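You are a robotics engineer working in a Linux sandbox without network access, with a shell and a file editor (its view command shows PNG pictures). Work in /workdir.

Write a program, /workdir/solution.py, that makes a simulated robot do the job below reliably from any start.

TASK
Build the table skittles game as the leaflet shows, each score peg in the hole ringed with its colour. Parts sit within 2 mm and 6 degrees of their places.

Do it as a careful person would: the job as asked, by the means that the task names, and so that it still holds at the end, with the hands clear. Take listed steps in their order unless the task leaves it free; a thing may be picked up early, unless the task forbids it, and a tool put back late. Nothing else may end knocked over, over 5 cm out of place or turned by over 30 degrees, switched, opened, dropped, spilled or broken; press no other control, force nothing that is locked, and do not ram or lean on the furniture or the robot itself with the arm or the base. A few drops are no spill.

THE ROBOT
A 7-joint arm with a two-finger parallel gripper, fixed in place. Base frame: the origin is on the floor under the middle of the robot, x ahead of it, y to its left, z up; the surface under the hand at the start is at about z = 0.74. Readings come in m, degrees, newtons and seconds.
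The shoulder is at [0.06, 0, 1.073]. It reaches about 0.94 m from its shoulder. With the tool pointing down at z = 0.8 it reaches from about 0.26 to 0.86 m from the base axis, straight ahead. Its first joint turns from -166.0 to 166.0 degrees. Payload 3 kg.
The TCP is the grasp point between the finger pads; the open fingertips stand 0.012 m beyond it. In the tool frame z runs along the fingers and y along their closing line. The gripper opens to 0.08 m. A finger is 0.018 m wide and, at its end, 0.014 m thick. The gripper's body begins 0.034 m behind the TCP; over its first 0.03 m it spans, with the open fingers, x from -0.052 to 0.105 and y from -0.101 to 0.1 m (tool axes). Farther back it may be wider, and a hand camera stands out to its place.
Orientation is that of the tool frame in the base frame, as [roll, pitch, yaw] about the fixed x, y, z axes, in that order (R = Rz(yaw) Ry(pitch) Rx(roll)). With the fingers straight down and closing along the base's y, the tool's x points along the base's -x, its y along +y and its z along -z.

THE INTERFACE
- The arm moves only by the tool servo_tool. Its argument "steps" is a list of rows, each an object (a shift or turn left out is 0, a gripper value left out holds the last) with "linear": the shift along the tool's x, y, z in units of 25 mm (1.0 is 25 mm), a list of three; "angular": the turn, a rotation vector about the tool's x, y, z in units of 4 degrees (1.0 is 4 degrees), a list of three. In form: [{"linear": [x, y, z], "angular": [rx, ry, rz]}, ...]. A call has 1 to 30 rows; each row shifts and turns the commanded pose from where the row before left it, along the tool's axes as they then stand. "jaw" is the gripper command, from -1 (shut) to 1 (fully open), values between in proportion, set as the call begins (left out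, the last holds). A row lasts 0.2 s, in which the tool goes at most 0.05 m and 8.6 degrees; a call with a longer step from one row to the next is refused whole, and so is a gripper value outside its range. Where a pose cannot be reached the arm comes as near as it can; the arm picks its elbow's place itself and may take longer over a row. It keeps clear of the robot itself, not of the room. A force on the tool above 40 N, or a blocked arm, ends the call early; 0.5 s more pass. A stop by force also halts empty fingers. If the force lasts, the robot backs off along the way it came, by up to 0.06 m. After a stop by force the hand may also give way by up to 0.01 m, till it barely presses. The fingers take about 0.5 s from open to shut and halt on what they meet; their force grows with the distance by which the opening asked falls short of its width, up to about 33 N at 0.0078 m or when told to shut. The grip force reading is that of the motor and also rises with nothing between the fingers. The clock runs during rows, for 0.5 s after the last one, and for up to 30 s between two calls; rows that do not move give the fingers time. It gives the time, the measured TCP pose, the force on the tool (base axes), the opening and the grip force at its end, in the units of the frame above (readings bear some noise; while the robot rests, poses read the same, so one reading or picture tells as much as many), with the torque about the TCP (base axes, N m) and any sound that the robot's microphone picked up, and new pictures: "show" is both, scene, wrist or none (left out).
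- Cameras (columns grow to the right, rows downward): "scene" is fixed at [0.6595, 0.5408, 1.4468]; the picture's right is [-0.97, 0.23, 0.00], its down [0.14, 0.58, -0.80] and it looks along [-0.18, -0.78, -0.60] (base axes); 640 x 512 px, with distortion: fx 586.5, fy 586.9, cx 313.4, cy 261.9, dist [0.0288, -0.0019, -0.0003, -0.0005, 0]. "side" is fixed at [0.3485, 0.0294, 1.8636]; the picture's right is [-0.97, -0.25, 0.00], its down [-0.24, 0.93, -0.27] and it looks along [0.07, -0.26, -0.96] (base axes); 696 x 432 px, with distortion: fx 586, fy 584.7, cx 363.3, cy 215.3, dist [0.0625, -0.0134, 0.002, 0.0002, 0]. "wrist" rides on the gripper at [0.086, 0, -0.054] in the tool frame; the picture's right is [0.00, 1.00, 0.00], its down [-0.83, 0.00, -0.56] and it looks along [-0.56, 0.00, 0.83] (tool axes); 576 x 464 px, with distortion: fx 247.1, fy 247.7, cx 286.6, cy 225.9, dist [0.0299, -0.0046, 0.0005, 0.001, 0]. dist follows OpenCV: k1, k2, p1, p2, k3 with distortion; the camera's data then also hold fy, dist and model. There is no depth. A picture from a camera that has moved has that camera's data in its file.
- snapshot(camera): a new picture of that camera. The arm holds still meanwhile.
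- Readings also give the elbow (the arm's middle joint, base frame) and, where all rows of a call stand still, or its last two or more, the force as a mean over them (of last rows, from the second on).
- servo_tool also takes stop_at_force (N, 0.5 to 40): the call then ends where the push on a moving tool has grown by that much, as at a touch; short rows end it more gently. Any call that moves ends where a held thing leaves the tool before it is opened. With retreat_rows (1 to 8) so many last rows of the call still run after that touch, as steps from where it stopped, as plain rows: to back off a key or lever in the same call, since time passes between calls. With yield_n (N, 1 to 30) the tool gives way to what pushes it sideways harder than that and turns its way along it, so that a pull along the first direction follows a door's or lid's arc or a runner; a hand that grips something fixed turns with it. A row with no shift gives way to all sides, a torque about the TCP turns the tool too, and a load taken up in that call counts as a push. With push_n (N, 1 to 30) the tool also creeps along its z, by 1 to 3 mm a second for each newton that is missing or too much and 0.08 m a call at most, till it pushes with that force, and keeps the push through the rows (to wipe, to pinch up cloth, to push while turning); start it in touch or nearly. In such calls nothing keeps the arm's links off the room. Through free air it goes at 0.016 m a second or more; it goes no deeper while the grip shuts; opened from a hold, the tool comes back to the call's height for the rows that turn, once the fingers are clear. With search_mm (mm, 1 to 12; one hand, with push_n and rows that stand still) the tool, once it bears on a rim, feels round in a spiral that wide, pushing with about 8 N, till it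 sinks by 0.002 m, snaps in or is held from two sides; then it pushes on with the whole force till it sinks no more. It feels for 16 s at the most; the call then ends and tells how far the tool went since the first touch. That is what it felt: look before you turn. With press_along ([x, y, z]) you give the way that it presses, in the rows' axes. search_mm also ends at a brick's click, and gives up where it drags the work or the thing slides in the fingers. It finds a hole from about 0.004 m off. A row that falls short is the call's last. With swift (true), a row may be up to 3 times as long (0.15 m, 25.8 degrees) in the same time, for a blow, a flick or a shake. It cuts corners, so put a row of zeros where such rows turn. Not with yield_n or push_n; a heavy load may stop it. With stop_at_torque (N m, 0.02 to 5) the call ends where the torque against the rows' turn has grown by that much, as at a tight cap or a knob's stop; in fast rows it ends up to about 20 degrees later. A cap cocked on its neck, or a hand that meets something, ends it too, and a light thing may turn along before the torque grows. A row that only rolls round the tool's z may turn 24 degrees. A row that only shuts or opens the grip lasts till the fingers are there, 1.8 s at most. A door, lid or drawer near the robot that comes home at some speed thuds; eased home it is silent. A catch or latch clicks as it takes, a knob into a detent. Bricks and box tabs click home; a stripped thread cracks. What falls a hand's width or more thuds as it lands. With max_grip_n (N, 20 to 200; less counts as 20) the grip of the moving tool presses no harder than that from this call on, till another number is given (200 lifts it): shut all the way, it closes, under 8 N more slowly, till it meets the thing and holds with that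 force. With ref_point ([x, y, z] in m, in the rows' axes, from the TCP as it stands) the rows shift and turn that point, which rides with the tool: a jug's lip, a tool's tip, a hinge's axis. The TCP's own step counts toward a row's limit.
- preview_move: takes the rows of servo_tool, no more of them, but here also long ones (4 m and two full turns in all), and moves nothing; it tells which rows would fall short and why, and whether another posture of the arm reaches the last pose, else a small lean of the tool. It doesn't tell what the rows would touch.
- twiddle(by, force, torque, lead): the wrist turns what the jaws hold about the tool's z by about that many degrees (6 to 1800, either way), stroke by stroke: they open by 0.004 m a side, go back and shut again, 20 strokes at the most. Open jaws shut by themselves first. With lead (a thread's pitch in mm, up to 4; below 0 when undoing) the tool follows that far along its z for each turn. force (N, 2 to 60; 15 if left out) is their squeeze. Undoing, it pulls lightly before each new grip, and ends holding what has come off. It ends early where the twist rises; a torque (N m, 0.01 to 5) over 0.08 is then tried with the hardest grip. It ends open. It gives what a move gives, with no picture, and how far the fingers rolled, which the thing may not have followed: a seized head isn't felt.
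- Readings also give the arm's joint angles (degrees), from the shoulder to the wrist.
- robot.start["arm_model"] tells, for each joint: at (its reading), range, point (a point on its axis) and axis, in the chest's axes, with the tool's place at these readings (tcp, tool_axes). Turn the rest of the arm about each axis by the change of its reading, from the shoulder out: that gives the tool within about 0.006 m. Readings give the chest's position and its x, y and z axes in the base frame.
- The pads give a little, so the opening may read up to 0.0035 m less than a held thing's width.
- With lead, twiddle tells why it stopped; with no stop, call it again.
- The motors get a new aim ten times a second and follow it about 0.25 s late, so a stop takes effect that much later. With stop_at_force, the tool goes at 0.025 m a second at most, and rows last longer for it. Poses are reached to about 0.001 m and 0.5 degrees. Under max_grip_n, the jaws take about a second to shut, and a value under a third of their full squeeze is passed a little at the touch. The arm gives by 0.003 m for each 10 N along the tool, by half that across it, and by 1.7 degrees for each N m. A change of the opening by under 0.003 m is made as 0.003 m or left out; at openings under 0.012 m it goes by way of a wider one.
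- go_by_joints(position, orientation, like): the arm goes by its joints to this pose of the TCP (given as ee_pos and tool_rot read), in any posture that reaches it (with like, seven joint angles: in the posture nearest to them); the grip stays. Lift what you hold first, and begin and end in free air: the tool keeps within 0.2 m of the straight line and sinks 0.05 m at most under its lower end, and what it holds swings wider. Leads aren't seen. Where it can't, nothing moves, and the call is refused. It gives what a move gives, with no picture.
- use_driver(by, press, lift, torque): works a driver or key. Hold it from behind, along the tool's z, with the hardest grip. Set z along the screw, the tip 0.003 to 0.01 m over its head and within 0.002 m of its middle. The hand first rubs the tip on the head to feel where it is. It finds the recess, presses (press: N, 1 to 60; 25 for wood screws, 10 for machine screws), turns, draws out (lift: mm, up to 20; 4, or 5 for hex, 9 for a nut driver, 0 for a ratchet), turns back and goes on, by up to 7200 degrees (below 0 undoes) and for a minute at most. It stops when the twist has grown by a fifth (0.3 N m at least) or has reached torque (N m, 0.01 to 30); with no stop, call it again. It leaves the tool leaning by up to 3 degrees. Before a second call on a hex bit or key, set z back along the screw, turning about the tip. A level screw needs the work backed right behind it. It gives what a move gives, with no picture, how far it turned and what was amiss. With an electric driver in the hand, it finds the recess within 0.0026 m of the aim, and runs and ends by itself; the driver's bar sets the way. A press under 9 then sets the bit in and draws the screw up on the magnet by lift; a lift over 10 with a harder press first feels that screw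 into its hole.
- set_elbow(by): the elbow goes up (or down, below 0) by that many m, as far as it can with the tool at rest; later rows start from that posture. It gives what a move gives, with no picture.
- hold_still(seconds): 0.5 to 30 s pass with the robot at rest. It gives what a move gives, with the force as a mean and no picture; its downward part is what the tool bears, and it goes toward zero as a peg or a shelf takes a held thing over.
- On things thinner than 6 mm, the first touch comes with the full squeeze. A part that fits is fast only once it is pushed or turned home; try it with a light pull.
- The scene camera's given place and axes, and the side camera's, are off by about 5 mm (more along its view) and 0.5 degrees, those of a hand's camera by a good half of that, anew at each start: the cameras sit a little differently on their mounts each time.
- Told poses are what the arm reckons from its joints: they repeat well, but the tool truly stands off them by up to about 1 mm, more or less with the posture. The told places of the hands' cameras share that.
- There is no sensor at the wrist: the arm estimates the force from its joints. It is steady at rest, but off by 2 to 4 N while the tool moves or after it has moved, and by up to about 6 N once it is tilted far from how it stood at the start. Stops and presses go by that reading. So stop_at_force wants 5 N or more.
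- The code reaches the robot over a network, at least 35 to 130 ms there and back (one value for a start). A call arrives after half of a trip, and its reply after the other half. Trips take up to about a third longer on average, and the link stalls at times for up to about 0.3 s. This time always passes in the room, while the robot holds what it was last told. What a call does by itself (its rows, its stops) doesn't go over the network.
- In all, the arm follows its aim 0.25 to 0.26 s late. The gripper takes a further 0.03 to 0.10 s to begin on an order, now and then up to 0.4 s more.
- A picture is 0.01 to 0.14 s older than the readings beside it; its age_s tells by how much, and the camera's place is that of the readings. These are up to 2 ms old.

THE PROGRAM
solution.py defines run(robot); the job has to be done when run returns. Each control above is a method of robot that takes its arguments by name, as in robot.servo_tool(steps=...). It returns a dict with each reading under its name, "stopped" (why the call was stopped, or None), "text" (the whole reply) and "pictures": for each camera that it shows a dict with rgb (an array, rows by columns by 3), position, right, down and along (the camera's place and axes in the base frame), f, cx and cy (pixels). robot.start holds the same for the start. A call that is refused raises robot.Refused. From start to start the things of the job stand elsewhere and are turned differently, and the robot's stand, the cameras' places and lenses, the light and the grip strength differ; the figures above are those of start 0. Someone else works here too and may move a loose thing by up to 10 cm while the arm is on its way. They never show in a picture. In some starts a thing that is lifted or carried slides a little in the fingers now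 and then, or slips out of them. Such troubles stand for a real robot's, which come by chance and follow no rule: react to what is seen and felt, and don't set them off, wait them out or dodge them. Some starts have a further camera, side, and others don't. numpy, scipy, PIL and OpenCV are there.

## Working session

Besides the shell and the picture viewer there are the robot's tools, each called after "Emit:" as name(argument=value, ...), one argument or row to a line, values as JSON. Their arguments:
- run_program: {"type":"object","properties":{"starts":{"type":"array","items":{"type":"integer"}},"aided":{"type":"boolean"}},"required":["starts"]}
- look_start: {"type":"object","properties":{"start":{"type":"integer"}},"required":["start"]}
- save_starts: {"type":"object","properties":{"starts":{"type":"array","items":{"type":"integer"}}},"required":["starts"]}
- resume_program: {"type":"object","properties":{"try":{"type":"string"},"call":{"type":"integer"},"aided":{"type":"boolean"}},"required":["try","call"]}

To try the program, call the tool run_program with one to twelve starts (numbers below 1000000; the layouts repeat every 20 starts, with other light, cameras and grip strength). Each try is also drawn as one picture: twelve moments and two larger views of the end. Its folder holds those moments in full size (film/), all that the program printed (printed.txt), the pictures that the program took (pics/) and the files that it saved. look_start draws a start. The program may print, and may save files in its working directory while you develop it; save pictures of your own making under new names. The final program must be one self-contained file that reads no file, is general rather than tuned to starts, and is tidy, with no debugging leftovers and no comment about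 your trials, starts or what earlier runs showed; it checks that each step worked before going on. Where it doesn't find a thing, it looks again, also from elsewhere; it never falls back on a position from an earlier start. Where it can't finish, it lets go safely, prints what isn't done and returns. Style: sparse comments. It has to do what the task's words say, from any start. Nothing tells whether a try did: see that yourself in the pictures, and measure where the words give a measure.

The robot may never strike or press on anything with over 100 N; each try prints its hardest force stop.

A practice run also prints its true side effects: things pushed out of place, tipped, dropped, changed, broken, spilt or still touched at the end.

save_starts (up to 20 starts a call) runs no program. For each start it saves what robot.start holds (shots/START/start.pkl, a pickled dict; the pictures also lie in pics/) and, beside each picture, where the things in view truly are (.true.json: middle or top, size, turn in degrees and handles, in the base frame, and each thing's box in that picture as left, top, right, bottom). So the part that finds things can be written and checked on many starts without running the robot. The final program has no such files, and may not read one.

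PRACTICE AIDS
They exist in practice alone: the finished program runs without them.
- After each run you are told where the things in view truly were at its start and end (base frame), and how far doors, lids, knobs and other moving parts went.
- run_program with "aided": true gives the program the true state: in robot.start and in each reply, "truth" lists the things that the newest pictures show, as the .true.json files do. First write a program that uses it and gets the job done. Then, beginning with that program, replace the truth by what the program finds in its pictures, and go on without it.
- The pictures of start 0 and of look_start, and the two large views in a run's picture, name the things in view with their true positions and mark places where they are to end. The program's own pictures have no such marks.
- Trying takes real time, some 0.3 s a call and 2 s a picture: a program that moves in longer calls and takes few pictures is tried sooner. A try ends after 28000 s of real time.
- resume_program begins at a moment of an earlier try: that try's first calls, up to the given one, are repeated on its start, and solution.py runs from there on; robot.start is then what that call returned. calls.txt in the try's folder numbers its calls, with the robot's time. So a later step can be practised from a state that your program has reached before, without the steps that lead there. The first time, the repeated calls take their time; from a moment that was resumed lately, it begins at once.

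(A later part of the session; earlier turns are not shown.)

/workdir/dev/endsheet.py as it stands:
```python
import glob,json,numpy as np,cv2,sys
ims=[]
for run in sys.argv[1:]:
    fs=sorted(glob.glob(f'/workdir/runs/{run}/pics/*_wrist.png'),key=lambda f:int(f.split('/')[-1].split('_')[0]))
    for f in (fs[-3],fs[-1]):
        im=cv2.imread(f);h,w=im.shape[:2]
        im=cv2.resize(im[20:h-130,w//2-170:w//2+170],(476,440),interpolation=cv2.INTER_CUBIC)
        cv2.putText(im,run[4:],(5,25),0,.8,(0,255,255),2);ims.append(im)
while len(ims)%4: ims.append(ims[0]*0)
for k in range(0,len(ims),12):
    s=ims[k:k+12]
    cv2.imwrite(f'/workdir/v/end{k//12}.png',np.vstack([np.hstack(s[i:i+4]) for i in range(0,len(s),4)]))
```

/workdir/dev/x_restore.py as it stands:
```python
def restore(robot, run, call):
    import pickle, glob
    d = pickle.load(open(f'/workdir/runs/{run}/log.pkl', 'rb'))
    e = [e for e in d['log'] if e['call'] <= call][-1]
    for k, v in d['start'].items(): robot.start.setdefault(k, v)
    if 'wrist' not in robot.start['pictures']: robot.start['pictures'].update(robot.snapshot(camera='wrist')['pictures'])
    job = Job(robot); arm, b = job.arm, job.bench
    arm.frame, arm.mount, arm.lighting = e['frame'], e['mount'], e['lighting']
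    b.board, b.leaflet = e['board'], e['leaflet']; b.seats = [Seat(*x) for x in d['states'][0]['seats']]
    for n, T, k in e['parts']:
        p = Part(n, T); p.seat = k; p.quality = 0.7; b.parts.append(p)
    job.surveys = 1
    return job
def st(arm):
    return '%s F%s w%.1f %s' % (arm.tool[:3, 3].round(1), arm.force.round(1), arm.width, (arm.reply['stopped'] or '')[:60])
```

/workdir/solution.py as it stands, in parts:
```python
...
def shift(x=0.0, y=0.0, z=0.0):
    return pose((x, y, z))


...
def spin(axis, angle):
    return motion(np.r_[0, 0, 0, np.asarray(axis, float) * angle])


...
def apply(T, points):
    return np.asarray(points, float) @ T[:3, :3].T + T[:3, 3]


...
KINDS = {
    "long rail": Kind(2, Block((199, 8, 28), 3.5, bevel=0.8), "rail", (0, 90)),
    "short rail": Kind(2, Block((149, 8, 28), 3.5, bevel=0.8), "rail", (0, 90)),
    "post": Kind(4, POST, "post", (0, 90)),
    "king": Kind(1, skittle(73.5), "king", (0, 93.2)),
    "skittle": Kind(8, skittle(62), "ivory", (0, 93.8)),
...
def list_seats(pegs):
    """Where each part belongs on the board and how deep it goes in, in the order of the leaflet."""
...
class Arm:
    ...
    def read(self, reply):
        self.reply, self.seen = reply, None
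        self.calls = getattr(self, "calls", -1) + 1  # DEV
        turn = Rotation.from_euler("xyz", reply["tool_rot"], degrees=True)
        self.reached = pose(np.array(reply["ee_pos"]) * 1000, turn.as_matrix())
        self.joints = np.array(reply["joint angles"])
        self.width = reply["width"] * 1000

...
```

```bash
cd /workdir; python3 dev/final.py; cp solution.py dev/final_c.py; diff dev/final_b.py solution.py; grep -n "#" solution.py | cut -c1-170; grep -n "print(" solution.py
```

```text
unused ['_', 'run']
undefined []
self attrs never set []
2104 lines; long: []
1458,1460c1458
<         top = skin[norm(skin - part.middle - Z * 40, axis=1).argmin()]
<         top = np.r_[top[:2], skin[norm((skin - top)[:, :2], axis=1) < 12, 2].max()]
<         tips = corners((-9.2, -14.3, 11.5), (9.2, 14.3, 11.5))
---
>         tips, tools = corners((-8, -13, 11.5), (8, 13, 11.5)), []
1462,1465c1460,1471
<         tools = [hand_pose(top, along + yaw, bearing(self.arm.outward(top) - 90) * lean)
<                  for lean in (0, 20, 35) for yaw in (0, 90, 180, 270)]
<         tools = np.array(tools) @ shift(z=-11.5)
<         tools[:, 2, 3] += [top[2] - apply(T, tips)[:, 2].min() for T in tools]
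---
>         near_end = skin[norm((skin - self.arm.shoulder)[:, :2], axis=1).argmin()]
>         for aim in (part.middle, (part.middle + near_end) / 2):
>             top = skin[norm(skin - np.r_[aim[:2], part.middle[2] + 40], axis=1).argmin()]
>             top = np.r_[top[:2], skin[norm((skin - top)[:, :2], axis=1) < 12, 2].max()]
>             outward = self.arm.outward(top)
>             yaws = along, along + 90, along + 180, along + 270, outward, outward + 180
>             for lean, yaw in itertools.product((0, 20, 35, 45), yaws):
>                 T = hand_pose((0, 0, 0), yaw, bearing(outward - 90) * lean)
>                 ends = apply(T, tips)
>                 touch = np.r_[ends[ends[:, 2] < ends[:, 2].min() + 3, :2].mean(0), ends[:, 2].min()]
>                 tools.append(pose(top - touch) @ T)
>         tools, off_middle = np.array(tools), np.repeat((0, 30), len(tools) // 2)
1470c1476
<             costs = self.reach_costs(tools, -6) + self.reach_costs(pose(way) @ tools, -6)
---
>             costs = off_middle + self.reach_costs(tools, -6) + self.reach_costs(pose(way) @ tools, -6)
24:# ---------------------------------------------------------------- geometry
126:# ---------------------------------------------------------------- shapes
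258:OUTWARD, INWARD = -130, -70  # values of y that count as near the table's edge, and as well away from it
267:            (0.55, [(93, 15), (177, 15), (177, 83), (93, 83)])]  # the shade and outline of the leaflet's lowest ones
316:# Each kind of part: how many, its shape, its material, and the tilts at which it can rest.
372:# ---------------------------------------------------------------- pictures
374:# Light, hue and warmth of each material as against the mat, from shade to full light.
500:            # Ivory is hard to tell from the board by its colour, but it is paler than what lies around.
503:            # The top is beech with a green band; the holder and the rack are beech too.
542:    # Blur acts on the light itself, so edges keep their places only with the gamma undone.
560:    # A last unknown is by how many pixels light and shade make the shape seem swollen.
683:# ---------------------------------------------------------------- finding the parts
689:        self.met = self.quality = 0.0  # the share of its edges that a fit found; that times its colour's cover
690:        self.seat = None  # the number of its seat, once it is there
691:        self.inspected = False  # whether it has been seen from close by where it now is
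692:        self.doubts = 0  # how often a picture from above has not shown it there
958:        # What is not plainly found at rest may lie close to others or lean on something.
983:# ---------------------------------------------------------------- the arm
1190:# ---------------------------------------------------------------- planning
1192:# A grip is the tool's pose in the part's frame. A stance is where the tool takes or leaves a part.
1229:    # Each way gives a point, the closing line, the width, the approach at pitch 0, the side to
1230:    # which the hand tips, how far the pads may sit toward that side, and a cost.
1252:    # A short part that lies along a wall can still be taken end to end.
1278:        self.tried = []  # the tool poses at which the hand has gone for a part
1279:        self.blanks = []  # the places where a close look has not shown the part thought to be there
1561:            # A peg cannot stand on the mat, but it can in the top's hole while it is taken anew.
1587:            # Drawn along a line through its middle, the board does not turn.
1608:# ---------------------------------------------------------------- looking
1619:        self.held = self.hold = None  # the part in the hand and its pose in the tool frame
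1620:        self.span = self.slant = 0  # its width between the pads; how far the hand has leant with it
1793:# ---------------------------------------------------------------- the job
1795:PATIENCE = 4500  # seconds
1863:        # Between the pads it can slide downward and turn.
1881:            # A peg or the top cannot stand on the mat, so it is kept if it is plain how it hangs.
1903:        # The arm comes to rest anywhere within half a millimetre of its aim, so it comes till it stands well.
1721:                print(f"Trouble: {trouble}.")
1788:                print(f"The {part.name} is out of its place.")
2048:                print(f"Trouble: {trouble}.")
2082:                print(f"Trouble: {trouble}.")
2096:        print(f"Stopped: {trouble}.")
2099:        print("Nothing is built.")
2101:        print("Not in place: " + ", ".join(left) + ".")
2103:        print("The game is built.")
```

Emit:
run_program(
  starts=[96,97,98,99,100,101,102,103,104,105,106,107],
)

```text
start 96: the program ran to its end; ended at 1277 s after 618 calls; force stops 0; side effects: none; picture: runs/045_start96/film.png
truly, at the start (base frame, m): skittle table middle [0.587, 0.382, 0.758], turned -46.0 degrees; corner post middle [0.372, 0.622, 0.773], turned -38.0 degrees; corner post middle [0.207, 0.514, 0.773], turned -150.0 degrees; corner post middle [0.416, 0.606, 0.773], turned -120.0 degrees; corner post middle [0.432, 0.722, 0.773], turned 119.0 degrees; long rail middle [0.292, 0.473, 0.766], turned -46.0 degrees; short rail middle [0.353, 0.532, 0.766], turned -46.0 degrees; long rail middle [0.322, 0.503, 0.766], turned -46.0 degrees; short rail middle [0.294, 0.682, 0.75], turned 70.0 degrees; small skittle middle [0.77, 0.004, 0.78], turned 145.0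 degrees; small skittle middle [0.54, 0.173, 0.78], turned 110.0 degrees; small skittle middle [0.703, 0.086, 0.78], turned 69.0 degrees; small skittle middle [0.841, 0.11, 0.78], turned 176.0 degrees; king skittle middle [0.723, 0.258, 0.786], turned 81.0 degrees; small skittle middle [0.822, 0.262, 0.78], turned -90.0 degrees; small skittle middle [0.722, -0.023, 0.78], turned 101.0 degrees
truly, at the end (base frame, m): skittle table middle [0.588, 0.383, 0.758], turned -46.0 degrees; corner post middle [0.718, 0.362, 0.781], turned 134.0 degrees; corner post middle [0.457, 0.403, 0.781], turned -46.0 degrees; corner post middle [0.573, 0.514, 0.781], turned -136.0 degrees; corner post middle [0.603, 0.251, 0.781], turned 44.0 degrees; long rail middle [0.53, 0.327, 0.781], turned 134.0 degrees; short rail middle [0.515, 0.459, 0.781], turned -136.0 degrees; long rail middle [0.646, 0.438, 0.781], turned 134.0 degrees; short rail middle [0.661, 0.307, 0.781], turned 44.0 degrees; small skittle middle [0.566, 0.327, 0.795], turned 118.0 degrees; small skittle middle [0.643, 0.363, 0.795], turned -2.0 degrees; small skittle middle [0.605, 0.403, 0.795], turned -3.0 degrees; small skittle middle [0.567, 0.366, 0.795], turned 3.0 degrees; king skittle middle [0.604, 0.365, 0.801], turned -95.0 degrees; small skittle middle [0.642, 0.325, 0.795], turned -27.0 degrees; small skittle middle [0.644, 0.402, 0.795], turned 22.0 degrees
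Trouble: the short rail slid in the fingers and has to be taken anew.
The game is built.

start 97: the program ran to its end; ended at 1525 s after 757 calls; force stops 0; side effects: none; picture: runs/045_start97/film.png
truly, at the start (base frame, m): skittle table middle [0.308, 0.449, 0.758], turned -45.0 degrees; corner post middle [-0.057, 0.703, 0.751], turned -144.0 degrees; corner post middle [0.064, 0.828, 0.764], turned -2.0 degrees; corner post middle [0.012, 0.688, 0.773], turned 150.0 degrees; corner post middle [0.219, 0.686, 0.773], turned -158.0 degrees; long rail middle [0.011, 0.534, 0.766], turned -45.0 degrees; short rail middle [0.07, 0.593, 0.766], turned -45.0 degrees; long rail middle [0.04, 0.564, 0.766], turned -45.0 degrees; short rail middle [0.1, 0.623, 0.766], turned -45.0 degrees; small skittle middle [0.542, 0.245, 0.78], turned -135.0 degrees; small skittle middle [0.211, 0.295, 0.78], turned 90.0 degrees; small skittle middle [0.358, 0.171, 0.78], turned -4.0 degrees; small skittle middle [0.51, 0.275, 0.78], turned 85.0 degrees; king skittle middle [0.519, 0.379, 0.786], turned -113.0 degrees; small skittle middle [0.652, 0.356, 0.749], turned -46.0 degrees; small skittle middle [0.43, 0.255, 0.78], turned 174.0 degrees
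truly, at the end (base frame, m): skittle table middle [0.303, 0.445, 0.758], turned -45.0 degrees; corner post middle [0.322, 0.314, 0.781], turned 46.0 degrees; corner post middle [0.172, 0.462, 0.781], turned -44.0 degrees; corner post middle [0.284, 0.576, 0.781], turned -135.0 degrees; corner post middle [0.434, 0.428, 0.781], turned 135.0 degrees; long rail middle [0.247, 0.388, 0.781], turned -45.0 degrees; short rail middle [0.378, 0.372, 0.781], turned -134.0 degrees; long rail middle [0.359, 0.502, 0.781], turned -45.0 degrees; short rail middle [0.228, 0.519, 0.781], turned -135.0 degrees; small skittle middle [0.282, 0.465, 0.795], turned -128.0 degrees; small skittle middle [0.358, 0.427, 0.795], turned -26.0 degrees; small skittle middle [0.321, 0.389, 0.795], turned -82.0 degrees; small skittle middle [0.32, 0.465, 0.795], turned -177.0 degrees; king skittle middle [0.32, 0.427, 0.801], turned 121.0 degrees; small skittle middle [0.36, 0.389, 0.795], turned -9.0 degrees; small skittle middle [0.358, 0.465, 0.795], turned -87.0 degrees
Trouble: stopped in row 6: the held thing left the tool; the commanded pose is now the measured one.
Trouble: stopped in row 3: the held thing left the tool; the commanded pose is now the measured one.
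Trouble: stopped in row 5: the held thing left the tool; the commanded pose is now the measured one.
The game is built.

start 98: the program ran to its end; ended at 1279 s after 613 calls; force stops 0; side effects: none; picture: runs/045_start98/film.png
truly, at the start (base frame, m): skittle table middle [0.485, 0.1, 0.758], turned -90.0 degrees; corner post middle [0.3, 0.392, 0.773], turned 85.0 degrees; corner post middle [0.576, 0.424, 0.773], turned 109.0 degrees; corner post middle [0.417, 0.484, 0.773], turned -160.0 degrees; corner post middle [0.645, 0.357, 0.751], turned 21.0 degrees; long rail middle [0.514, 0.407, 0.763], turned 98.0 degrees; short rail middle [0.419, 0.37, 0.766], turned -90.0 degrees; long rail middle [0.377, 0.37, 0.766], turned -90.0 degrees; short rail middle [0.461, 0.37, 0.766], turned -90.0 degrees; small skittle middle [0.484, -0.355, 0.749], turned -163.0 degrees; small skittle middle [0.476, -0.103, 0.78], turned 100.0 degrees; small skittle middle [0.307, -0.26, 0.78], turned 156.0 degrees; small skittle middle [0.341, -0.31, 0.771], turned 146.0 degrees; king skittle middle [0.303, 0.026, 0.786], turned 1.0 degrees; small skittle middle [0.339, -0.119, 0.78], turned 142.0 degrees; small skittle middle [0.392, -0.294, 0.78], turned -148.0 degrees
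truly, at the end (base frame, m): skittle table middle [0.485, 0.1, 0.758], turned -90.0 degrees; corner post middle [0.405, 0.205, 0.781], turned -90.0 degrees; corner post middle [0.565, 0.205, 0.781], turned -180.0 degrees; corner post middle [0.565, -0.005, 0.781], turned 90.0 degrees; corner post middle [0.405, -0.005, 0.781], turned 0.0 degrees; long rail middle [0.566, 0.099, 0.781], turned 90.0 degrees; short rail middle [0.485, -0.005, 0.781], turned 180.0 degrees; long rail middle [0.405, 0.1, 0.781], turned -90.0 degrees; short rail middle [0.485, 0.205, 0.781], turned 0.0 degrees; small skittle middle [0.485, 0.021, 0.795], turned 41.0 degrees; small skittle middle [0.431, 0.075, 0.795], turned -85.0 degrees; small skittle middle [0.458, 0.048, 0.795], turned 121.0 degrees; small skittle middle [0.539, 0.075, 0.795], turned 125.0 degrees; king skittle middle [0.485, 0.075, 0.801], turned 18.0 degrees; small skittle middle [0.512, 0.048, 0.795], turned 75.0 degrees; small skittle middle [0.512, 0.102, 0.795], turned 50.0 degrees
The game is built.

start 99: the program ran to its end; ended at 1683 s after 776 calls; force stops 0; side effects: none; picture: runs/045_start99/film.png
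truly, at the start (base frame, m): skittle table middle [0.308, 0.449, 0.758], turned -45.0 degrees; corner post middle [0.139, 0.706, 0.773], turned 64.0 degrees; corner post middle [-0.035, 0.712, 0.751], turned -148.0 degrees; corner post middle [0.037, 0.812, 0.751], turned 177.0 degrees; corner post middle [0.197, 0.733, 0.773], turned -167.0 degrees; long rail middle [0.011, 0.534, 0.766], turned -45.0 degrees; short rail middle [0.07, 0.593, 0.766], turned -45.0 degrees; long rail middle [0.04, 0.564, 0.766], turned -45.0 degrees; short rail middle [0.112, 0.657, 0.763], turned -34.0 degrees; small skittle middle [0.487, 0.278, 0.78], turned -109.0 degrees; small skittle middle [0.121, 0.383, 0.78], turned -67.0 degrees; small skittle middle [0.586, 0.104, 0.771], turned 12.0 degrees; small skittle middle [0.524, 0.108, 0.78], turned 82.0 degrees; king skittle middle [0.511, 0.381, 0.786], turned -6.0 degrees; small skittle middle [0.401, 0.131, 0.78], turned -18.0 degrees; small skittle middle [0.416, 0.194, 0.78], turned 117.0 degrees
truly, at the end (base frame, m): skittle table middle [0.308, 0.449, 0.758], turned -45.0 degrees; corner post middle [0.29, 0.58, 0.781], turned -135.0 degrees; corner post middle [0.177, 0.467, 0.781], turned -45.0 degrees; corner post middle [0.325, 0.319, 0.781], turned 45.0 degrees; corner post middle [0.439, 0.432, 0.781], turned 135.0 degrees; long rail middle [0.251, 0.393, 0.781], turned -45.0 degrees; short rail middle [0.382, 0.376, 0.781], turned -135.0 degrees; long rail middle [0.365, 0.506, 0.781], turned -45.0 degrees; short rail middle [0.234, 0.524, 0.781], turned -135.0 degrees; small skittle middle [0.287, 0.432, 0.795], turned -75.0 degrees; small skittle middle [0.364, 0.47, 0.795], turned 43.0 degrees; small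 skittle middle [0.287, 0.469, 0.795], turned 155.0 degrees; small skittle middle [0.325, 0.47, 0.795], turned 144.0 degrees; king skittle middle [0.325, 0.432, 0.801], turned -91.0 degrees; small skittle middle [0.325, 0.393, 0.795], turned -150.0 degrees; small skittle middle [0.287, 0.393, 0.795], turned -30.0 degrees
Trouble: stopped in row 11: the held thing left the tool; the commanded pose is now the measured one.
The game is built.

start 100: the program ran to its end; ended at 954 s after 495 calls; force stops 0; side effects: none; picture: runs/045_start100/film.png
truly, at the start (base frame, m): skittle table middle [0.414, -0.272, 0.758], turned -135.0 degrees; corner post middle [0.79, -0.017, 0.764], turned 18.0 degrees; corner post middle [0.672, 0.014, 0.773], turned 140.0 degrees; corner post middle [0.624, -0.162, 0.773], turned 133.0 degrees; corner post middle [0.617, -0.235, 0.773], turned 82.0 degrees; long rail middle [0.499, 0.025, 0.766], turned -135.0 degrees; short rail middle [0.686, -0.044, 0.763], turned 45.0 degrees; long rail middle [0.528, -0.005, 0.766], turned -135.0 degrees; short rail middle [0.588, -0.064, 0.766], turned -135.0 degrees; small skittle middle [0.156, -0.322, 0.78], turned -163.0 degrees; small skittle middle [0.257, -0.404, 0.78], turned 66.0 degrees; small skittle middle [0.12, -0.591, 0.771], turned 107.0 degrees; small skittle middle [0.01, -0.493, 0.771], turned 180.0 degrees; king skittle middle [0.206, -0.311, 0.786], turned 66.0 degrees; small skittle middle [0.174, -0.633, 0.771], turned -109.0 degrees; small skittle middle [0.187, -0.38, 0.78], turned 30.0 degrees
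truly, at the end (base frame, m): skittle table middle [0.414, -0.272, 0.758], turned -135.0 degrees; corner post middle [0.396, -0.403, 0.781], turned 45.0 degrees; corner post middle [0.283, -0.29, 0.781], turned -45.0 degrees; corner post middle [0.431, -0.142, 0.781], turned -135.0 degrees; corner post middle [0.545, -0.255, 0.781], turned 135.0 degrees; long rail middle [0.357, -0.216, 0.781], turned -135.0 degrees; short rail middle [0.488, -0.199, 0.781], turned -45.0 degrees; long rail middle [0.47, -0.329, 0.781], turned -135.0 degrees; short rail middle [0.34, -0.347, 0.781], turned 135.0 degrees; small skittle middle [0.358, -0.328, 0.795], turned 4.0 degrees; small skittle middle [0.358, -0.29, 0.795], turned -38.0 degrees; small skittle middle [0.434, -0.252, 0.795], turned 92.0 degrees; small skittle middle [0.434, -0.328, 0.795], turned 115.0 degrees; king skittle middle [0.395, -0.29, 0.801], turned -44.0 degrees; small skittle middle [0.434, -0.29, 0.795], turned 120.0 degrees; small skittle middle [0.396, -0.328, 0.795], turned 113.0 degrees
The game is built.

start 101: the program ran to its end; ended at 1080 s after 535 calls; force stops 0; side effects: none; picture: runs/045_start101/film.png
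truly, at the start (base frame, m): skittle table middle [0.585, 0.25, 0.758], turned -90.0 degrees; corner post middle [0.611, 0.591, 0.773], turned 160.0 degrees; corner post middle [0.53, 0.608, 0.773], turned 91.0 degrees; corner post middle [0.689, 0.518, 0.773], turned -160.0 degrees; corner post middle [0.707, 0.603, 0.773], turned -141.0 degrees; long rail middle [0.435, 0.52, 0.766], turned -90.0 degrees; short rail middle [0.62, 0.679, 0.759], turned -32.0 degrees; long rail middle [0.477, 0.52, 0.766], turned -90.0 degrees; short rail middle [0.561, 0.52, 0.766], turned -90.0 degrees; small skittle middle [0.405, -0.091, 0.78], turned 104.0 degrees; small skittle middle [0.526, 0.072, 0.78], turned -151.0 degrees; small skittle middle [0.504, -0.062, 0.78], turned -59.0 degrees; small skittle middle [0.62, -0.045, 0.78], turned -3.0 degrees; king skittle middle [0.679, 0.048, 0.786], turned -60.0 degrees; small skittle middle [0.548, -0.194, 0.771], turned 110.0 degrees; small skittle middle [0.406, -0.138, 0.78], turned 174.0 degrees
truly, at the end (base frame, m): skittle table middle [0.585, 0.25, 0.758], turned -90.0 degrees; corner post middle [0.665, 0.145, 0.781], turned 90.0 degrees; corner post middle [0.665, 0.355, 0.781], turned 180.0 degrees; corner post middle [0.505, 0.355, 0.781], turned -90.0 degrees; corner post middle [0.505, 0.145, 0.781], turned 0.0 degrees; long rail middle [0.505, 0.251, 0.781], turned -90.0 degrees; short rail middle [0.585, 0.145, 0.781], turned 0.0 degrees; long rail middle [0.665, 0.25, 0.781], turned -90.0 degrees; short rail middle [0.586, 0.356, 0.781], turned 180.0 degrees; small skittle middle [0.585, 0.171, 0.795], turned -105.0 degrees; small skittle middle [0.531, 0.225, 0.795], turned -104.0 degrees; small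 skittle middle [0.638, 0.225, 0.795], turned -177.0 degrees; small skittle middle [0.558, 0.252, 0.795], turned 160.0 degrees; king skittle middle [0.585, 0.225, 0.801], turned 30.0 degrees; small skittle middle [0.612, 0.252, 0.795], turned -171.0 degrees; small skittle middle [0.612, 0.198, 0.795], turned -30.0 degrees
Trouble: the short rail slid in the fingers and has to be taken anew.
The game is built.

start 102: the program ran to its end; ended at 1075 s after 539 calls; force stops 0; side effects: none; picture: runs/045_start102/film.png
truly, at the start (base frame, m): skittle table middle [0.308, 0.449, 0.758], turned -45.0 degrees; corner post middle [0.046, 0.793, 0.764], turned 120.0 degrees; corner post middle [0.018, 0.722, 0.773], turned -70.0 degrees; corner post middle [0.203, 0.685, 0.773], turned -41.0 degrees; corner post middle [0.107, 0.39, 0.773], turned -122.0 degrees; long rail middle [0.011, 0.534, 0.766], turned -45.0 degrees; short rail middle [0.07, 0.593, 0.766], turned -45.0 degrees; long rail middle [0.04, 0.564, 0.766], turned -45.0 degrees; short rail middle [0.105, 0.728, 0.763], turned -129.0 degrees; small skittle middle [0.501, 0.021, 0.771], turned 32.0 degrees; small skittle middle [0.366, 0.232, 0.78], turned -56.0 degrees; small skittle middle [0.627, 0.159, 0.771], turned -66.0 degrees; small skittle middle [0.624, 0.221, 0.78], turned 27.0 degrees; king skittle middle [0.419, 0.326, 0.786], turned 55.0 degrees; small skittle middle [0.619, 0.306, 0.78], turned 78.0 degrees; small skittle middle [0.543, 0.163, 0.78], turned -106.0 degrees
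truly, at the end (base frame, m): skittle table middle [0.308, 0.449, 0.758], turned -45.0 degrees; corner post middle [0.29, 0.58, 0.781], turned -135.0 degrees; corner post middle [0.177, 0.467, 0.781], turned -45.0 degrees; corner post middle [0.439, 0.432, 0.781], turned 135.0 degrees; corner post middle [0.325, 0.319, 0.781], turned 45.0 degrees; long rail middle [0.251, 0.393, 0.781], turned -45.0 degrees; short rail middle [0.233, 0.524, 0.781], turned -135.0 degrees; long rail middle [0.365, 0.506, 0.781], turned -45.0 degrees; short rail middle [0.382, 0.375, 0.781], turned -135.0 degrees; small skittle middle [0.326, 0.394, 0.795], turned 81.0 degrees; small skittle middle [0.364, 0.431, 0.795], turned 49.0 degrees; small skittle middle [0.287, 0.393, 0.795], turned 172.0 degrees; small skittle middle [0.325, 0.469, 0.795], turned 55.0 degrees; king skittle middle [0.325, 0.431, 0.801], turned 56.0 degrees; small skittle middle [0.287, 0.469, 0.795], turned -4.0 degrees; small skittle middle [0.363, 0.47, 0.795], turned -75.0 degrees
Trouble: the fingers did not close squarely on the top.
The game is built.

start 103: the program ran to its end; ended at 1109 s after 574 calls; force stops 0; side effects: none; picture: runs/045_start103/film.png
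truly, at the start (base frame, m): skittle table middle [0.343, 0.414, 0.758], turned -45.0 degrees; corner post middle [0.048, 0.743, 0.764], turned -77.0 degrees; corner post middle [0.156, 0.68, 0.773], turned 32.0 degrees; corner post middle [0.022, 0.576, 0.773], turned -75.0 degrees; corner post middle [0.287, 0.635, 0.773], turned -132.0 degrees; long rail middle [-0.005, 0.51, 0.763], turned 140.0 degrees; short rail middle [0.105, 0.558, 0.766], turned -45.0 degrees; long rail middle [0.07, 0.68, 0.763], turned -133.0 degrees; short rail middle [0.173, 0.579, 0.763], turned -29.0 degrees; small skittle middle [0.622, 0.262, 0.78], turned -56.0 degrees; small skittle middle [0.575, 0.343, 0.78], turned -35.0 degrees; small skittle middle [0.573, 0.117, 0.78], turned 83.0 degrees; small skittle middle [0.569, 0.214, 0.78], turned -179.0 degrees; king skittle middle [0.456, 0.286, 0.786], turned -137.0 degrees; small skittle middle [0.602, 0.185, 0.78], turned 153.0 degrees; small skittle middle [0.51, 0.146, 0.78], turned -36.0 degrees
truly, at the end (base frame, m): skittle table middle [0.341, 0.411, 0.758], turned -46.0 degrees; corner post middle [0.21, 0.431, 0.781], turned -46.0 degrees; corner post middle [0.472, 0.392, 0.781], turned 134.0 degrees; corner post middle [0.325, 0.542, 0.781], turned -135.0 degrees; corner post middle [0.356, 0.28, 0.781], turned 44.0 degrees; long rail middle [0.283, 0.355, 0.781], turned 134.0 degrees; short rail middle [0.268, 0.487, 0.781], turned 44.0 degrees; long rail middle [0.398, 0.467, 0.781], turned -46.0 degrees; short rail middle [0.414, 0.335, 0.781], turned 44.0 degrees; small skittle middle [0.359, 0.431, 0.795], turned -117.0 degrees; small skittle middle [0.32, 0.394, 0.795], turned -101.0 degrees; small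 skittle middle [0.319, 0.355, 0.795], turned 0.0 degrees; small skittle middle [0.321, 0.431, 0.795], turned 120.0 degrees; king skittle middle [0.358, 0.393, 0.801], turned 115.0 degrees; small skittle middle [0.397, 0.431, 0.795], turned -31.0 degrees; small skittle middle [0.357, 0.355, 0.795], turned 42.0 degrees
The game is built.

start 104: the program ran to its end; ended at 1975 s after 949 calls; force stops 0; side effects: none; picture: runs/045_start104/film.png
truly, at the start (base frame, m): skittle table middle [0.52, 0.237, 0.758], turned -45.0 degrees; corner post middle [0.205, 0.458, 0.773], turned -55.0 degrees; corner post middle [0.402, 0.493, 0.773], turned 26.0 degrees; corner post middle [0.173, 0.323, 0.773], turned 142.0 degrees; corner post middle [0.533, 0.471, 0.751], turned 123.0 degrees; long rail middle [0.33, 0.438, 0.763], turned 140.0 degrees; short rail middle [0.282, 0.381, 0.766], turned -45.0 degrees; long rail middle [0.252, 0.351, 0.766], turned -45.0 degrees; short rail middle [0.289, 0.583, 0.754], turned 47.0 degrees; small skittle middle [0.759, -0.074, 0.78], turned -138.0 degrees; small skittle middle [0.631, 0.054, 0.78], turned 71.0 degrees; small skittle middle [0.706, -0.087, 0.78], turned 77.0 degrees; small skittle middle [0.733, -0.173, 0.771], turned -45.0 degrees; king skittle middle [0.662, 0.132, 0.786], turned -122.0 degrees; small skittle middle [0.707, -0.028, 0.78], turned -21.0 degrees; small skittle middle [0.704, 0.065, 0.78], turned 38.0 degrees
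truly, at the end (base frame, m): skittle table middle [0.52, 0.237, 0.758], turned -45.0 degrees; corner post middle [0.651, 0.219, 0.781], turned 134.0 degrees; corner post middle [0.502, 0.368, 0.781], turned -135.0 degrees; corner post middle [0.537, 0.106, 0.781], turned 45.0 degrees; corner post middle [0.389, 0.255, 0.781], turned -45.0 degrees; long rail middle [0.577, 0.293, 0.781], turned -45.0 degrees; short rail middle [0.446, 0.312, 0.781], turned -135.0 degrees; long rail middle [0.464, 0.18, 0.781], turned -45.0 degrees; short rail middle [0.594, 0.162, 0.781], turned 45.0 degrees; small skittle middle [0.499, 0.181, 0.795], turned -116.0 degrees; small skittle middle [0.499, 0.257, 0.795], turned 136.0 degrees; small skittle middle [0.499, 0.219, 0.795], turned 149.0 degrees; small skittle middle [0.537, 0.181, 0.795], turned -78.0 degrees; king skittle middle [0.537, 0.219, 0.801], turned -134.0 degrees; small skittle middle [0.576, 0.219, 0.795], turned -175.0 degrees; small skittle middle [0.538, 0.257, 0.795], turned -102.0 degrees
Trouble: stopped in row 7: the held thing left the tool; the commanded pose is now the measured one.
Trouble: stopped in row 3: the held thing left the tool; the commanded pose is now the measured one.
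Trouble: the post slid in the fingers and has to be taken anew.
Trouble: the post slid in the fingers and has to be taken anew.
Trouble: stopped in row 4: the held thing left the tool; the commanded pose is now the measured one.
The game is built.

start 105: the program ran to its end; ended at 1159 s after 591 calls; force stops 0; side effects: none; picture: runs/045_start105/film.png
truly, at the start (base frame, m): skittle table middle [0.343, 0.484, 0.758], turned -45.0 degrees; corner post middle [0.051, 0.814, 0.764], turned 91.0 degrees; corner post middle [0.183, 0.67, 0.773], turned -10.0 degrees; corner post middle [0.169, 0.756, 0.773], turned -139.0 degrees; corner post middle [0.222, 0.759, 0.773], turned -89.0 degrees; long rail middle [0.046, 0.569, 0.766], turned -45.0 degrees; short rail middle [0.105, 0.629, 0.766], turned -45.0 degrees; long rail middle [0.076, 0.599, 0.766], turned -45.0 degrees; short rail middle [0.135, 0.658, 0.766], turned -45.0 degrees; small skittle middle [0.397, 0.211, 0.78], turned -5.0 degrees; small skittle middle [0.315, 0.255, 0.78], turned 115.0 degrees; small skittle middle [0.548, 0.138, 0.78], turned 140.0 degrees; small skittle middle [0.677, 0.239, 0.771], turned 14.0 degrees; king skittle middle [0.426, 0.317, 0.786], turned 90.0 degrees; small skittle middle [0.434, 0.235, 0.78], turned 62.0 degrees; small skittle middle [0.568, 0.286, 0.78], turned -126.0 degrees
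truly, at the end (base frame, m): skittle table middle [0.343, 0.485, 0.758], turned -45.0 degrees; corner post middle [0.361, 0.354, 0.781], turned 45.0 degrees; corner post middle [0.213, 0.503, 0.781], turned -45.0 degrees; corner post middle [0.474, 0.467, 0.781], turned 135.0 degrees; corner post middle [0.326, 0.616, 0.781], turned -135.0 degrees; long rail middle [0.401, 0.541, 0.781], turned -45.0 degrees; short rail middle [0.27, 0.56, 0.781], turned -135.0 degrees; long rail middle [0.287, 0.428, 0.781], turned -45.0 degrees; short rail middle [0.418, 0.411, 0.781], turned -135.0 degrees; small skittle middle [0.398, 0.467, 0.795], turned -119.0 degrees; small skittle middle [0.399, 0.429, 0.795], turned -109.0 degrees; small skittle middle [0.322, 0.429, 0.795], turned 34.0 degrees; small skittle middle [0.361, 0.505, 0.795], turned 178.0 degrees; king skittle middle [0.361, 0.467, 0.801], turned 176.0 degrees; small skittle middle [0.399, 0.505, 0.795], turned 122.0 degrees; small skittle middle [0.323, 0.467, 0.795], turned 135.0 degrees
Trouble: the short rail slid in the fingers and has to be taken anew.
Trouble: stopped in row 6: the held thing left the tool; the commanded pose is now the measured one.
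The game is built.

start 106: the program ran to its end; ended at 1119 s after 563 calls; force stops 0; side effects: none; picture: runs/045_start106/film.png
truly, at the start (base frame, m): skittle table middle [0.414, 0.484, 0.758], turned -45.0 degrees; corner post middle [0.236, 0.728, 0.773], turned 158.0 degrees; corner post middle [0.265, 0.77, 0.773], turned 117.0 degrees; corner post middle [0.176, 0.738, 0.773], turned -97.0 degrees; corner post middle [0.25, 0.559, 0.773], turned -146.0 degrees; long rail middle [0.117, 0.569, 0.766], turned -45.0 degrees; short rail middle [0.176, 0.629, 0.766], turned -45.0 degrees; long rail middle [0.146, 0.599, 0.766], turned -45.0 degrees; short rail middle [0.143, 0.827, 0.744], turned 29.0 degrees; small skittle middle [0.468, 0.155, 0.771], turned -123.0 degrees; small skittle middle [0.298, 0.325, 0.771], turned 81.0 degrees; small skittle middle [0.614, 0.182, 0.78], turned -67.0 degrees; small skittle middle [0.738, 0.274, 0.78], turned 1.0 degrees; king skittle middle [0.605, 0.447, 0.786], turned 8.0 degrees; small skittle middle [0.617, 0.307, 0.78], turned -73.0 degrees; small skittle middle [0.545, 0.121, 0.78], turned 73.0 degrees
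truly, at the end (base frame, m): skittle table middle [0.414, 0.484, 0.758], turned -45.0 degrees; corner post middle [0.283, 0.502, 0.781], turned -45.0 degrees; corner post middle [0.432, 0.354, 0.781], turned 45.0 degrees; corner post middle [0.545, 0.467, 0.781], turned 135.0 degrees; corner post middle [0.397, 0.615, 0.781], turned -135.0 degrees; long rail middle [0.471, 0.541, 0.781], turned -45.0 degrees; short rail middle [0.34, 0.559, 0.781], turned -135.0 degrees; long rail middle [0.357, 0.428, 0.781], turned -45.0 degrees; short rail middle [0.488, 0.41, 0.781], turned 45.0 degrees; small skittle middle [0.47, 0.467, 0.795], turned 3.0 degrees; small skittle middle [0.47, 0.428, 0.795], turned 91.0 degrees; small skittle middle [0.431, 0.505, 0.795], turned 123.0 degrees; small skittle middle [0.393, 0.467, 0.795], turned -80.0 degrees; king skittle middle [0.432, 0.467, 0.801], turned -74.0 degrees; small skittle middle [0.394, 0.504, 0.795], turned -138.0 degrees; small skittle middle [0.469, 0.504, 0.795], turned 31.0 degrees
The game is built.

start 107: the program ran to its end; ended at 977 s after 491 calls; force stops 0; side effects: none; picture: runs/045_start107/film.png
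truly, at the start (base frame, m): skittle table middle [0.378, 0.52, 0.758], turned -45.0 degrees; corner post middle [0.085, 0.852, 0.764], turned -4.0 degrees; corner post middle [0.214, 0.716, 0.773], turned 34.0 degrees; corner post middle [0.175, 0.76, 0.773], turned 128.0 degrees; corner post middle [0.268, 0.79, 0.773], turned 98.0 degrees; long rail middle [0.081, 0.605, 0.766], turned -45.0 degrees; short rail middle [0.141, 0.664, 0.766], turned -45.0 degrees; long rail middle [0.111, 0.634, 0.766], turned -45.0 degrees; short rail middle [0.137, 0.819, 0.763], turned 49.0 degrees; small skittle middle [0.648, 0.209, 0.771], turned 126.0 degrees; small skittle middle [0.499, 0.351, 0.78], turned -45.0 degrees; small skittle middle [0.699, 0.348, 0.78], turned 140.0 degrees; small skittle middle [0.425, 0.251, 0.78], turned 8.0 degrees; king skittle middle [0.479, 0.39, 0.786], turned 50.0 degrees; small skittle middle [0.58, 0.365, 0.78], turned 51.0 degrees; small skittle middle [0.542, 0.27, 0.78], turned 35.0 degrees
truly, at the end (base frame, m): skittle table middle [0.378, 0.52, 0.758], turned -45.0 degrees; corner post middle [0.396, 0.389, 0.781], turned 45.0 degrees; corner post middle [0.51, 0.503, 0.781], turned 135.0 degrees; corner post middle [0.361, 0.651, 0.781], turned -135.0 degrees; corner post middle [0.248, 0.538, 0.781], turned -45.0 degrees; long rail middle [0.435, 0.577, 0.781], turned -45.0 degrees; short rail middle [0.305, 0.595, 0.781], turned -135.0 degrees; long rail middle [0.322, 0.464, 0.781], turned -45.0 degrees; short rail middle [0.453, 0.446, 0.781], turned -135.0 degrees; small skittle middle [0.358, 0.541, 0.795], turned 19.0 degrees; small skittle middle [0.434, 0.54, 0.795], turned 19.0 degrees; small skittle middle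 [0.358, 0.464, 0.795], turned -126.0 degrees; small skittle middle [0.434, 0.464, 0.795], turned -56.0 degrees; king skittle middle [0.396, 0.502, 0.801], turned -40.0 degrees; small skittle middle [0.396, 0.54, 0.795], turned 157.0 degrees; small skittle middle [0.358, 0.502, 0.795], turned 49.0 degrees
The game is built.
```

```bash
cd /workdir; python3 dev/endsheet.py 045_start{96,97,98,99,100,101,102,103,104,105,106,107}; cat > /tmp/m.py <<'E'
exec(open('/workdir/dev/lib.py').read())
D={96:"588 383 -46|718 362 134,457 403 -46,573 514 -136,603 251 44|530 327 134,515 459 -136,646 438 134,661 307 44|566 327,643 363,605 403,567 366,604 365,642 325,644 402",
97:"303 445 -45|322 314 46,172 462 -44,284 576 -135,434 428 135|247 388 -45,378 372 -134,359 502 -45,228 519 -135|282 465,358 427,321 389,320 465,320 427,360 389,358 465",
98:"485 100 -90|405 205 -90,565 205 -180,565 -5 90,405 -5 0|566 99 90,485 -5 180,405 100 -90,485 205 0|485 21,431 75,458 48,539 75,485 75,512 48,512 102",
99:"308 449 -45|290 580 -135,177 467 -45,325 319 45,439 432 135|251 393 -45,382 376 -135,365 506 -45,234 524 -135|287 432,364 470,287 469,325 470,325 432,325 393,287 393",
100:"414 -272 -135|396 -403 45,283 -290 -45,431 -142 -135,545 -255 135|357 -216 -135,488 -199 -45,470 -329 -135,340 -347 135|358 -328,358 -290,434 -252,434 -328,395 -290,434 -290,396 -328",
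101:"585 250 -90|665 145 90,665 355 180,505 355 -90,505 145 0|505 251 -90,585 145 0,665 250 -90,586 356 180|585 171,531 225,638 225,558 252,585 225,612 252,612 198",
102:"308 449 -45|290 580 -135,177 467 -45,439 432 135,325 319 45|251 393 -45,233 524 -135,365 506 -45,382 375 -135|326 394,364 431,287 393,325 469,325 431,287 469,363 470",
103:"341 411 -46|210 431 -46,472 392 134,325 542 -135,356 280 44|283 355 134,268 487 44,398 467 -46,414 335 44|359 431,320 394,319 355,321 431,358 393,397 431,357 355",
104:"520 237 -45|651 219 134,502 368 -135,537 106 45,389 255 -45|577 293 -45,446 312 -135,464 180 -45,594 162 45|499 181,499 257,499 219,537 181,537 219,576 219,538 257",
105:"343 485 -45|361 354 45,213 503 -45,474 467 135,326 616 -135|401 541 -45,270 560 -135,287 428 -45,418 411 -135|398 467,399 429,322 429,361 505,361 467,399 505,323 467",
106:"414 484 -45|283 502 -45,432 354 45,545 467 135,397 615 -135|471 541 -45,340 559 -135,357 428 -45,488 410 45|470 467,470 428,431 505,393 467,432 467,394 504,469 504",
107:"378 520 -45|396 389 45,510 503 135,361 651 -135,248 538 -45|435 577 -45,305 595 -135,322 464 -45,453 446 -135|358 541,434 540,358 464,434 464,396 502,396 540,358 502"}
seats=list_seats(["red peg","blue peg"])
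S=np.array([apply(s.pose,KINDS[s.name].shape.middle*[0,0,1]) for s in seats])[:,:2]
for n,t in D.items():
    b,*gs=t.split('|');b=[float(v) for v in b.split()]
    items=[[float(v) for v in i.split()] for g in gs for i in g.split(',')]
    P=np.array([i[:2]+[0] for i in items])
    def err(yaw):
        q=apply(inv(shift(*b[:2])@spin(Z,yaw)),P)[:,:2]
        return norm(q[:,None]-S,axis=2).min(1)
    yaw=min(b[2]+np.arange(-.5,.51,.05),key=lambda y:(err(y)**2).sum())
    ang=max(abs((i[2]-yaw+45)%90-45) for i in items if len(i)==3)
    print(n,'worst offset %.1f mm, worst turn %.1f deg'%(err(yaw).max(),ang))
E
python3 /tmp/m.py; cmp solution.py dev/final_c.py && cmp solution.py runs/045_start107/solution.py && echo same; grep -ch "held thing left" runs/045_start*/printed.txt | paste -sd+ | bc; grep -ch "slid in" runs/045_start*/printed.txt | paste -sd+ | bc;  grep -l "held thing left\|slid in" runs/045_start*/printed.txt | wc -l
```

```text
96 worst offset 1.3 mm, worst turn 0.3 deg
97 worst offset 1.2 mm, worst turn 0.6 deg
98 worst offset 1.4 mm, worst turn 0.1 deg
99 worst offset 1.3 mm, worst turn 0.1 deg
100 worst offset 1.3 mm, worst turn 0.1 deg
101 worst offset 1.3 mm, worst turn 0.1 deg
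102 worst offset 1.1 mm, worst turn 0.0 deg
103 worst offset 1.0 mm, worst turn 1.0 deg
104 worst offset 1.0 mm, worst turn 0.8 deg
105 worst offset 1.4 mm, worst turn 0.2 deg
106 worst offset 1.0 mm, worst turn 0.1 deg
107 worst offset 1.4 mm, worst turn 0.1 deg
same
6bash: bc: command not found
bash: bc: command not found
```

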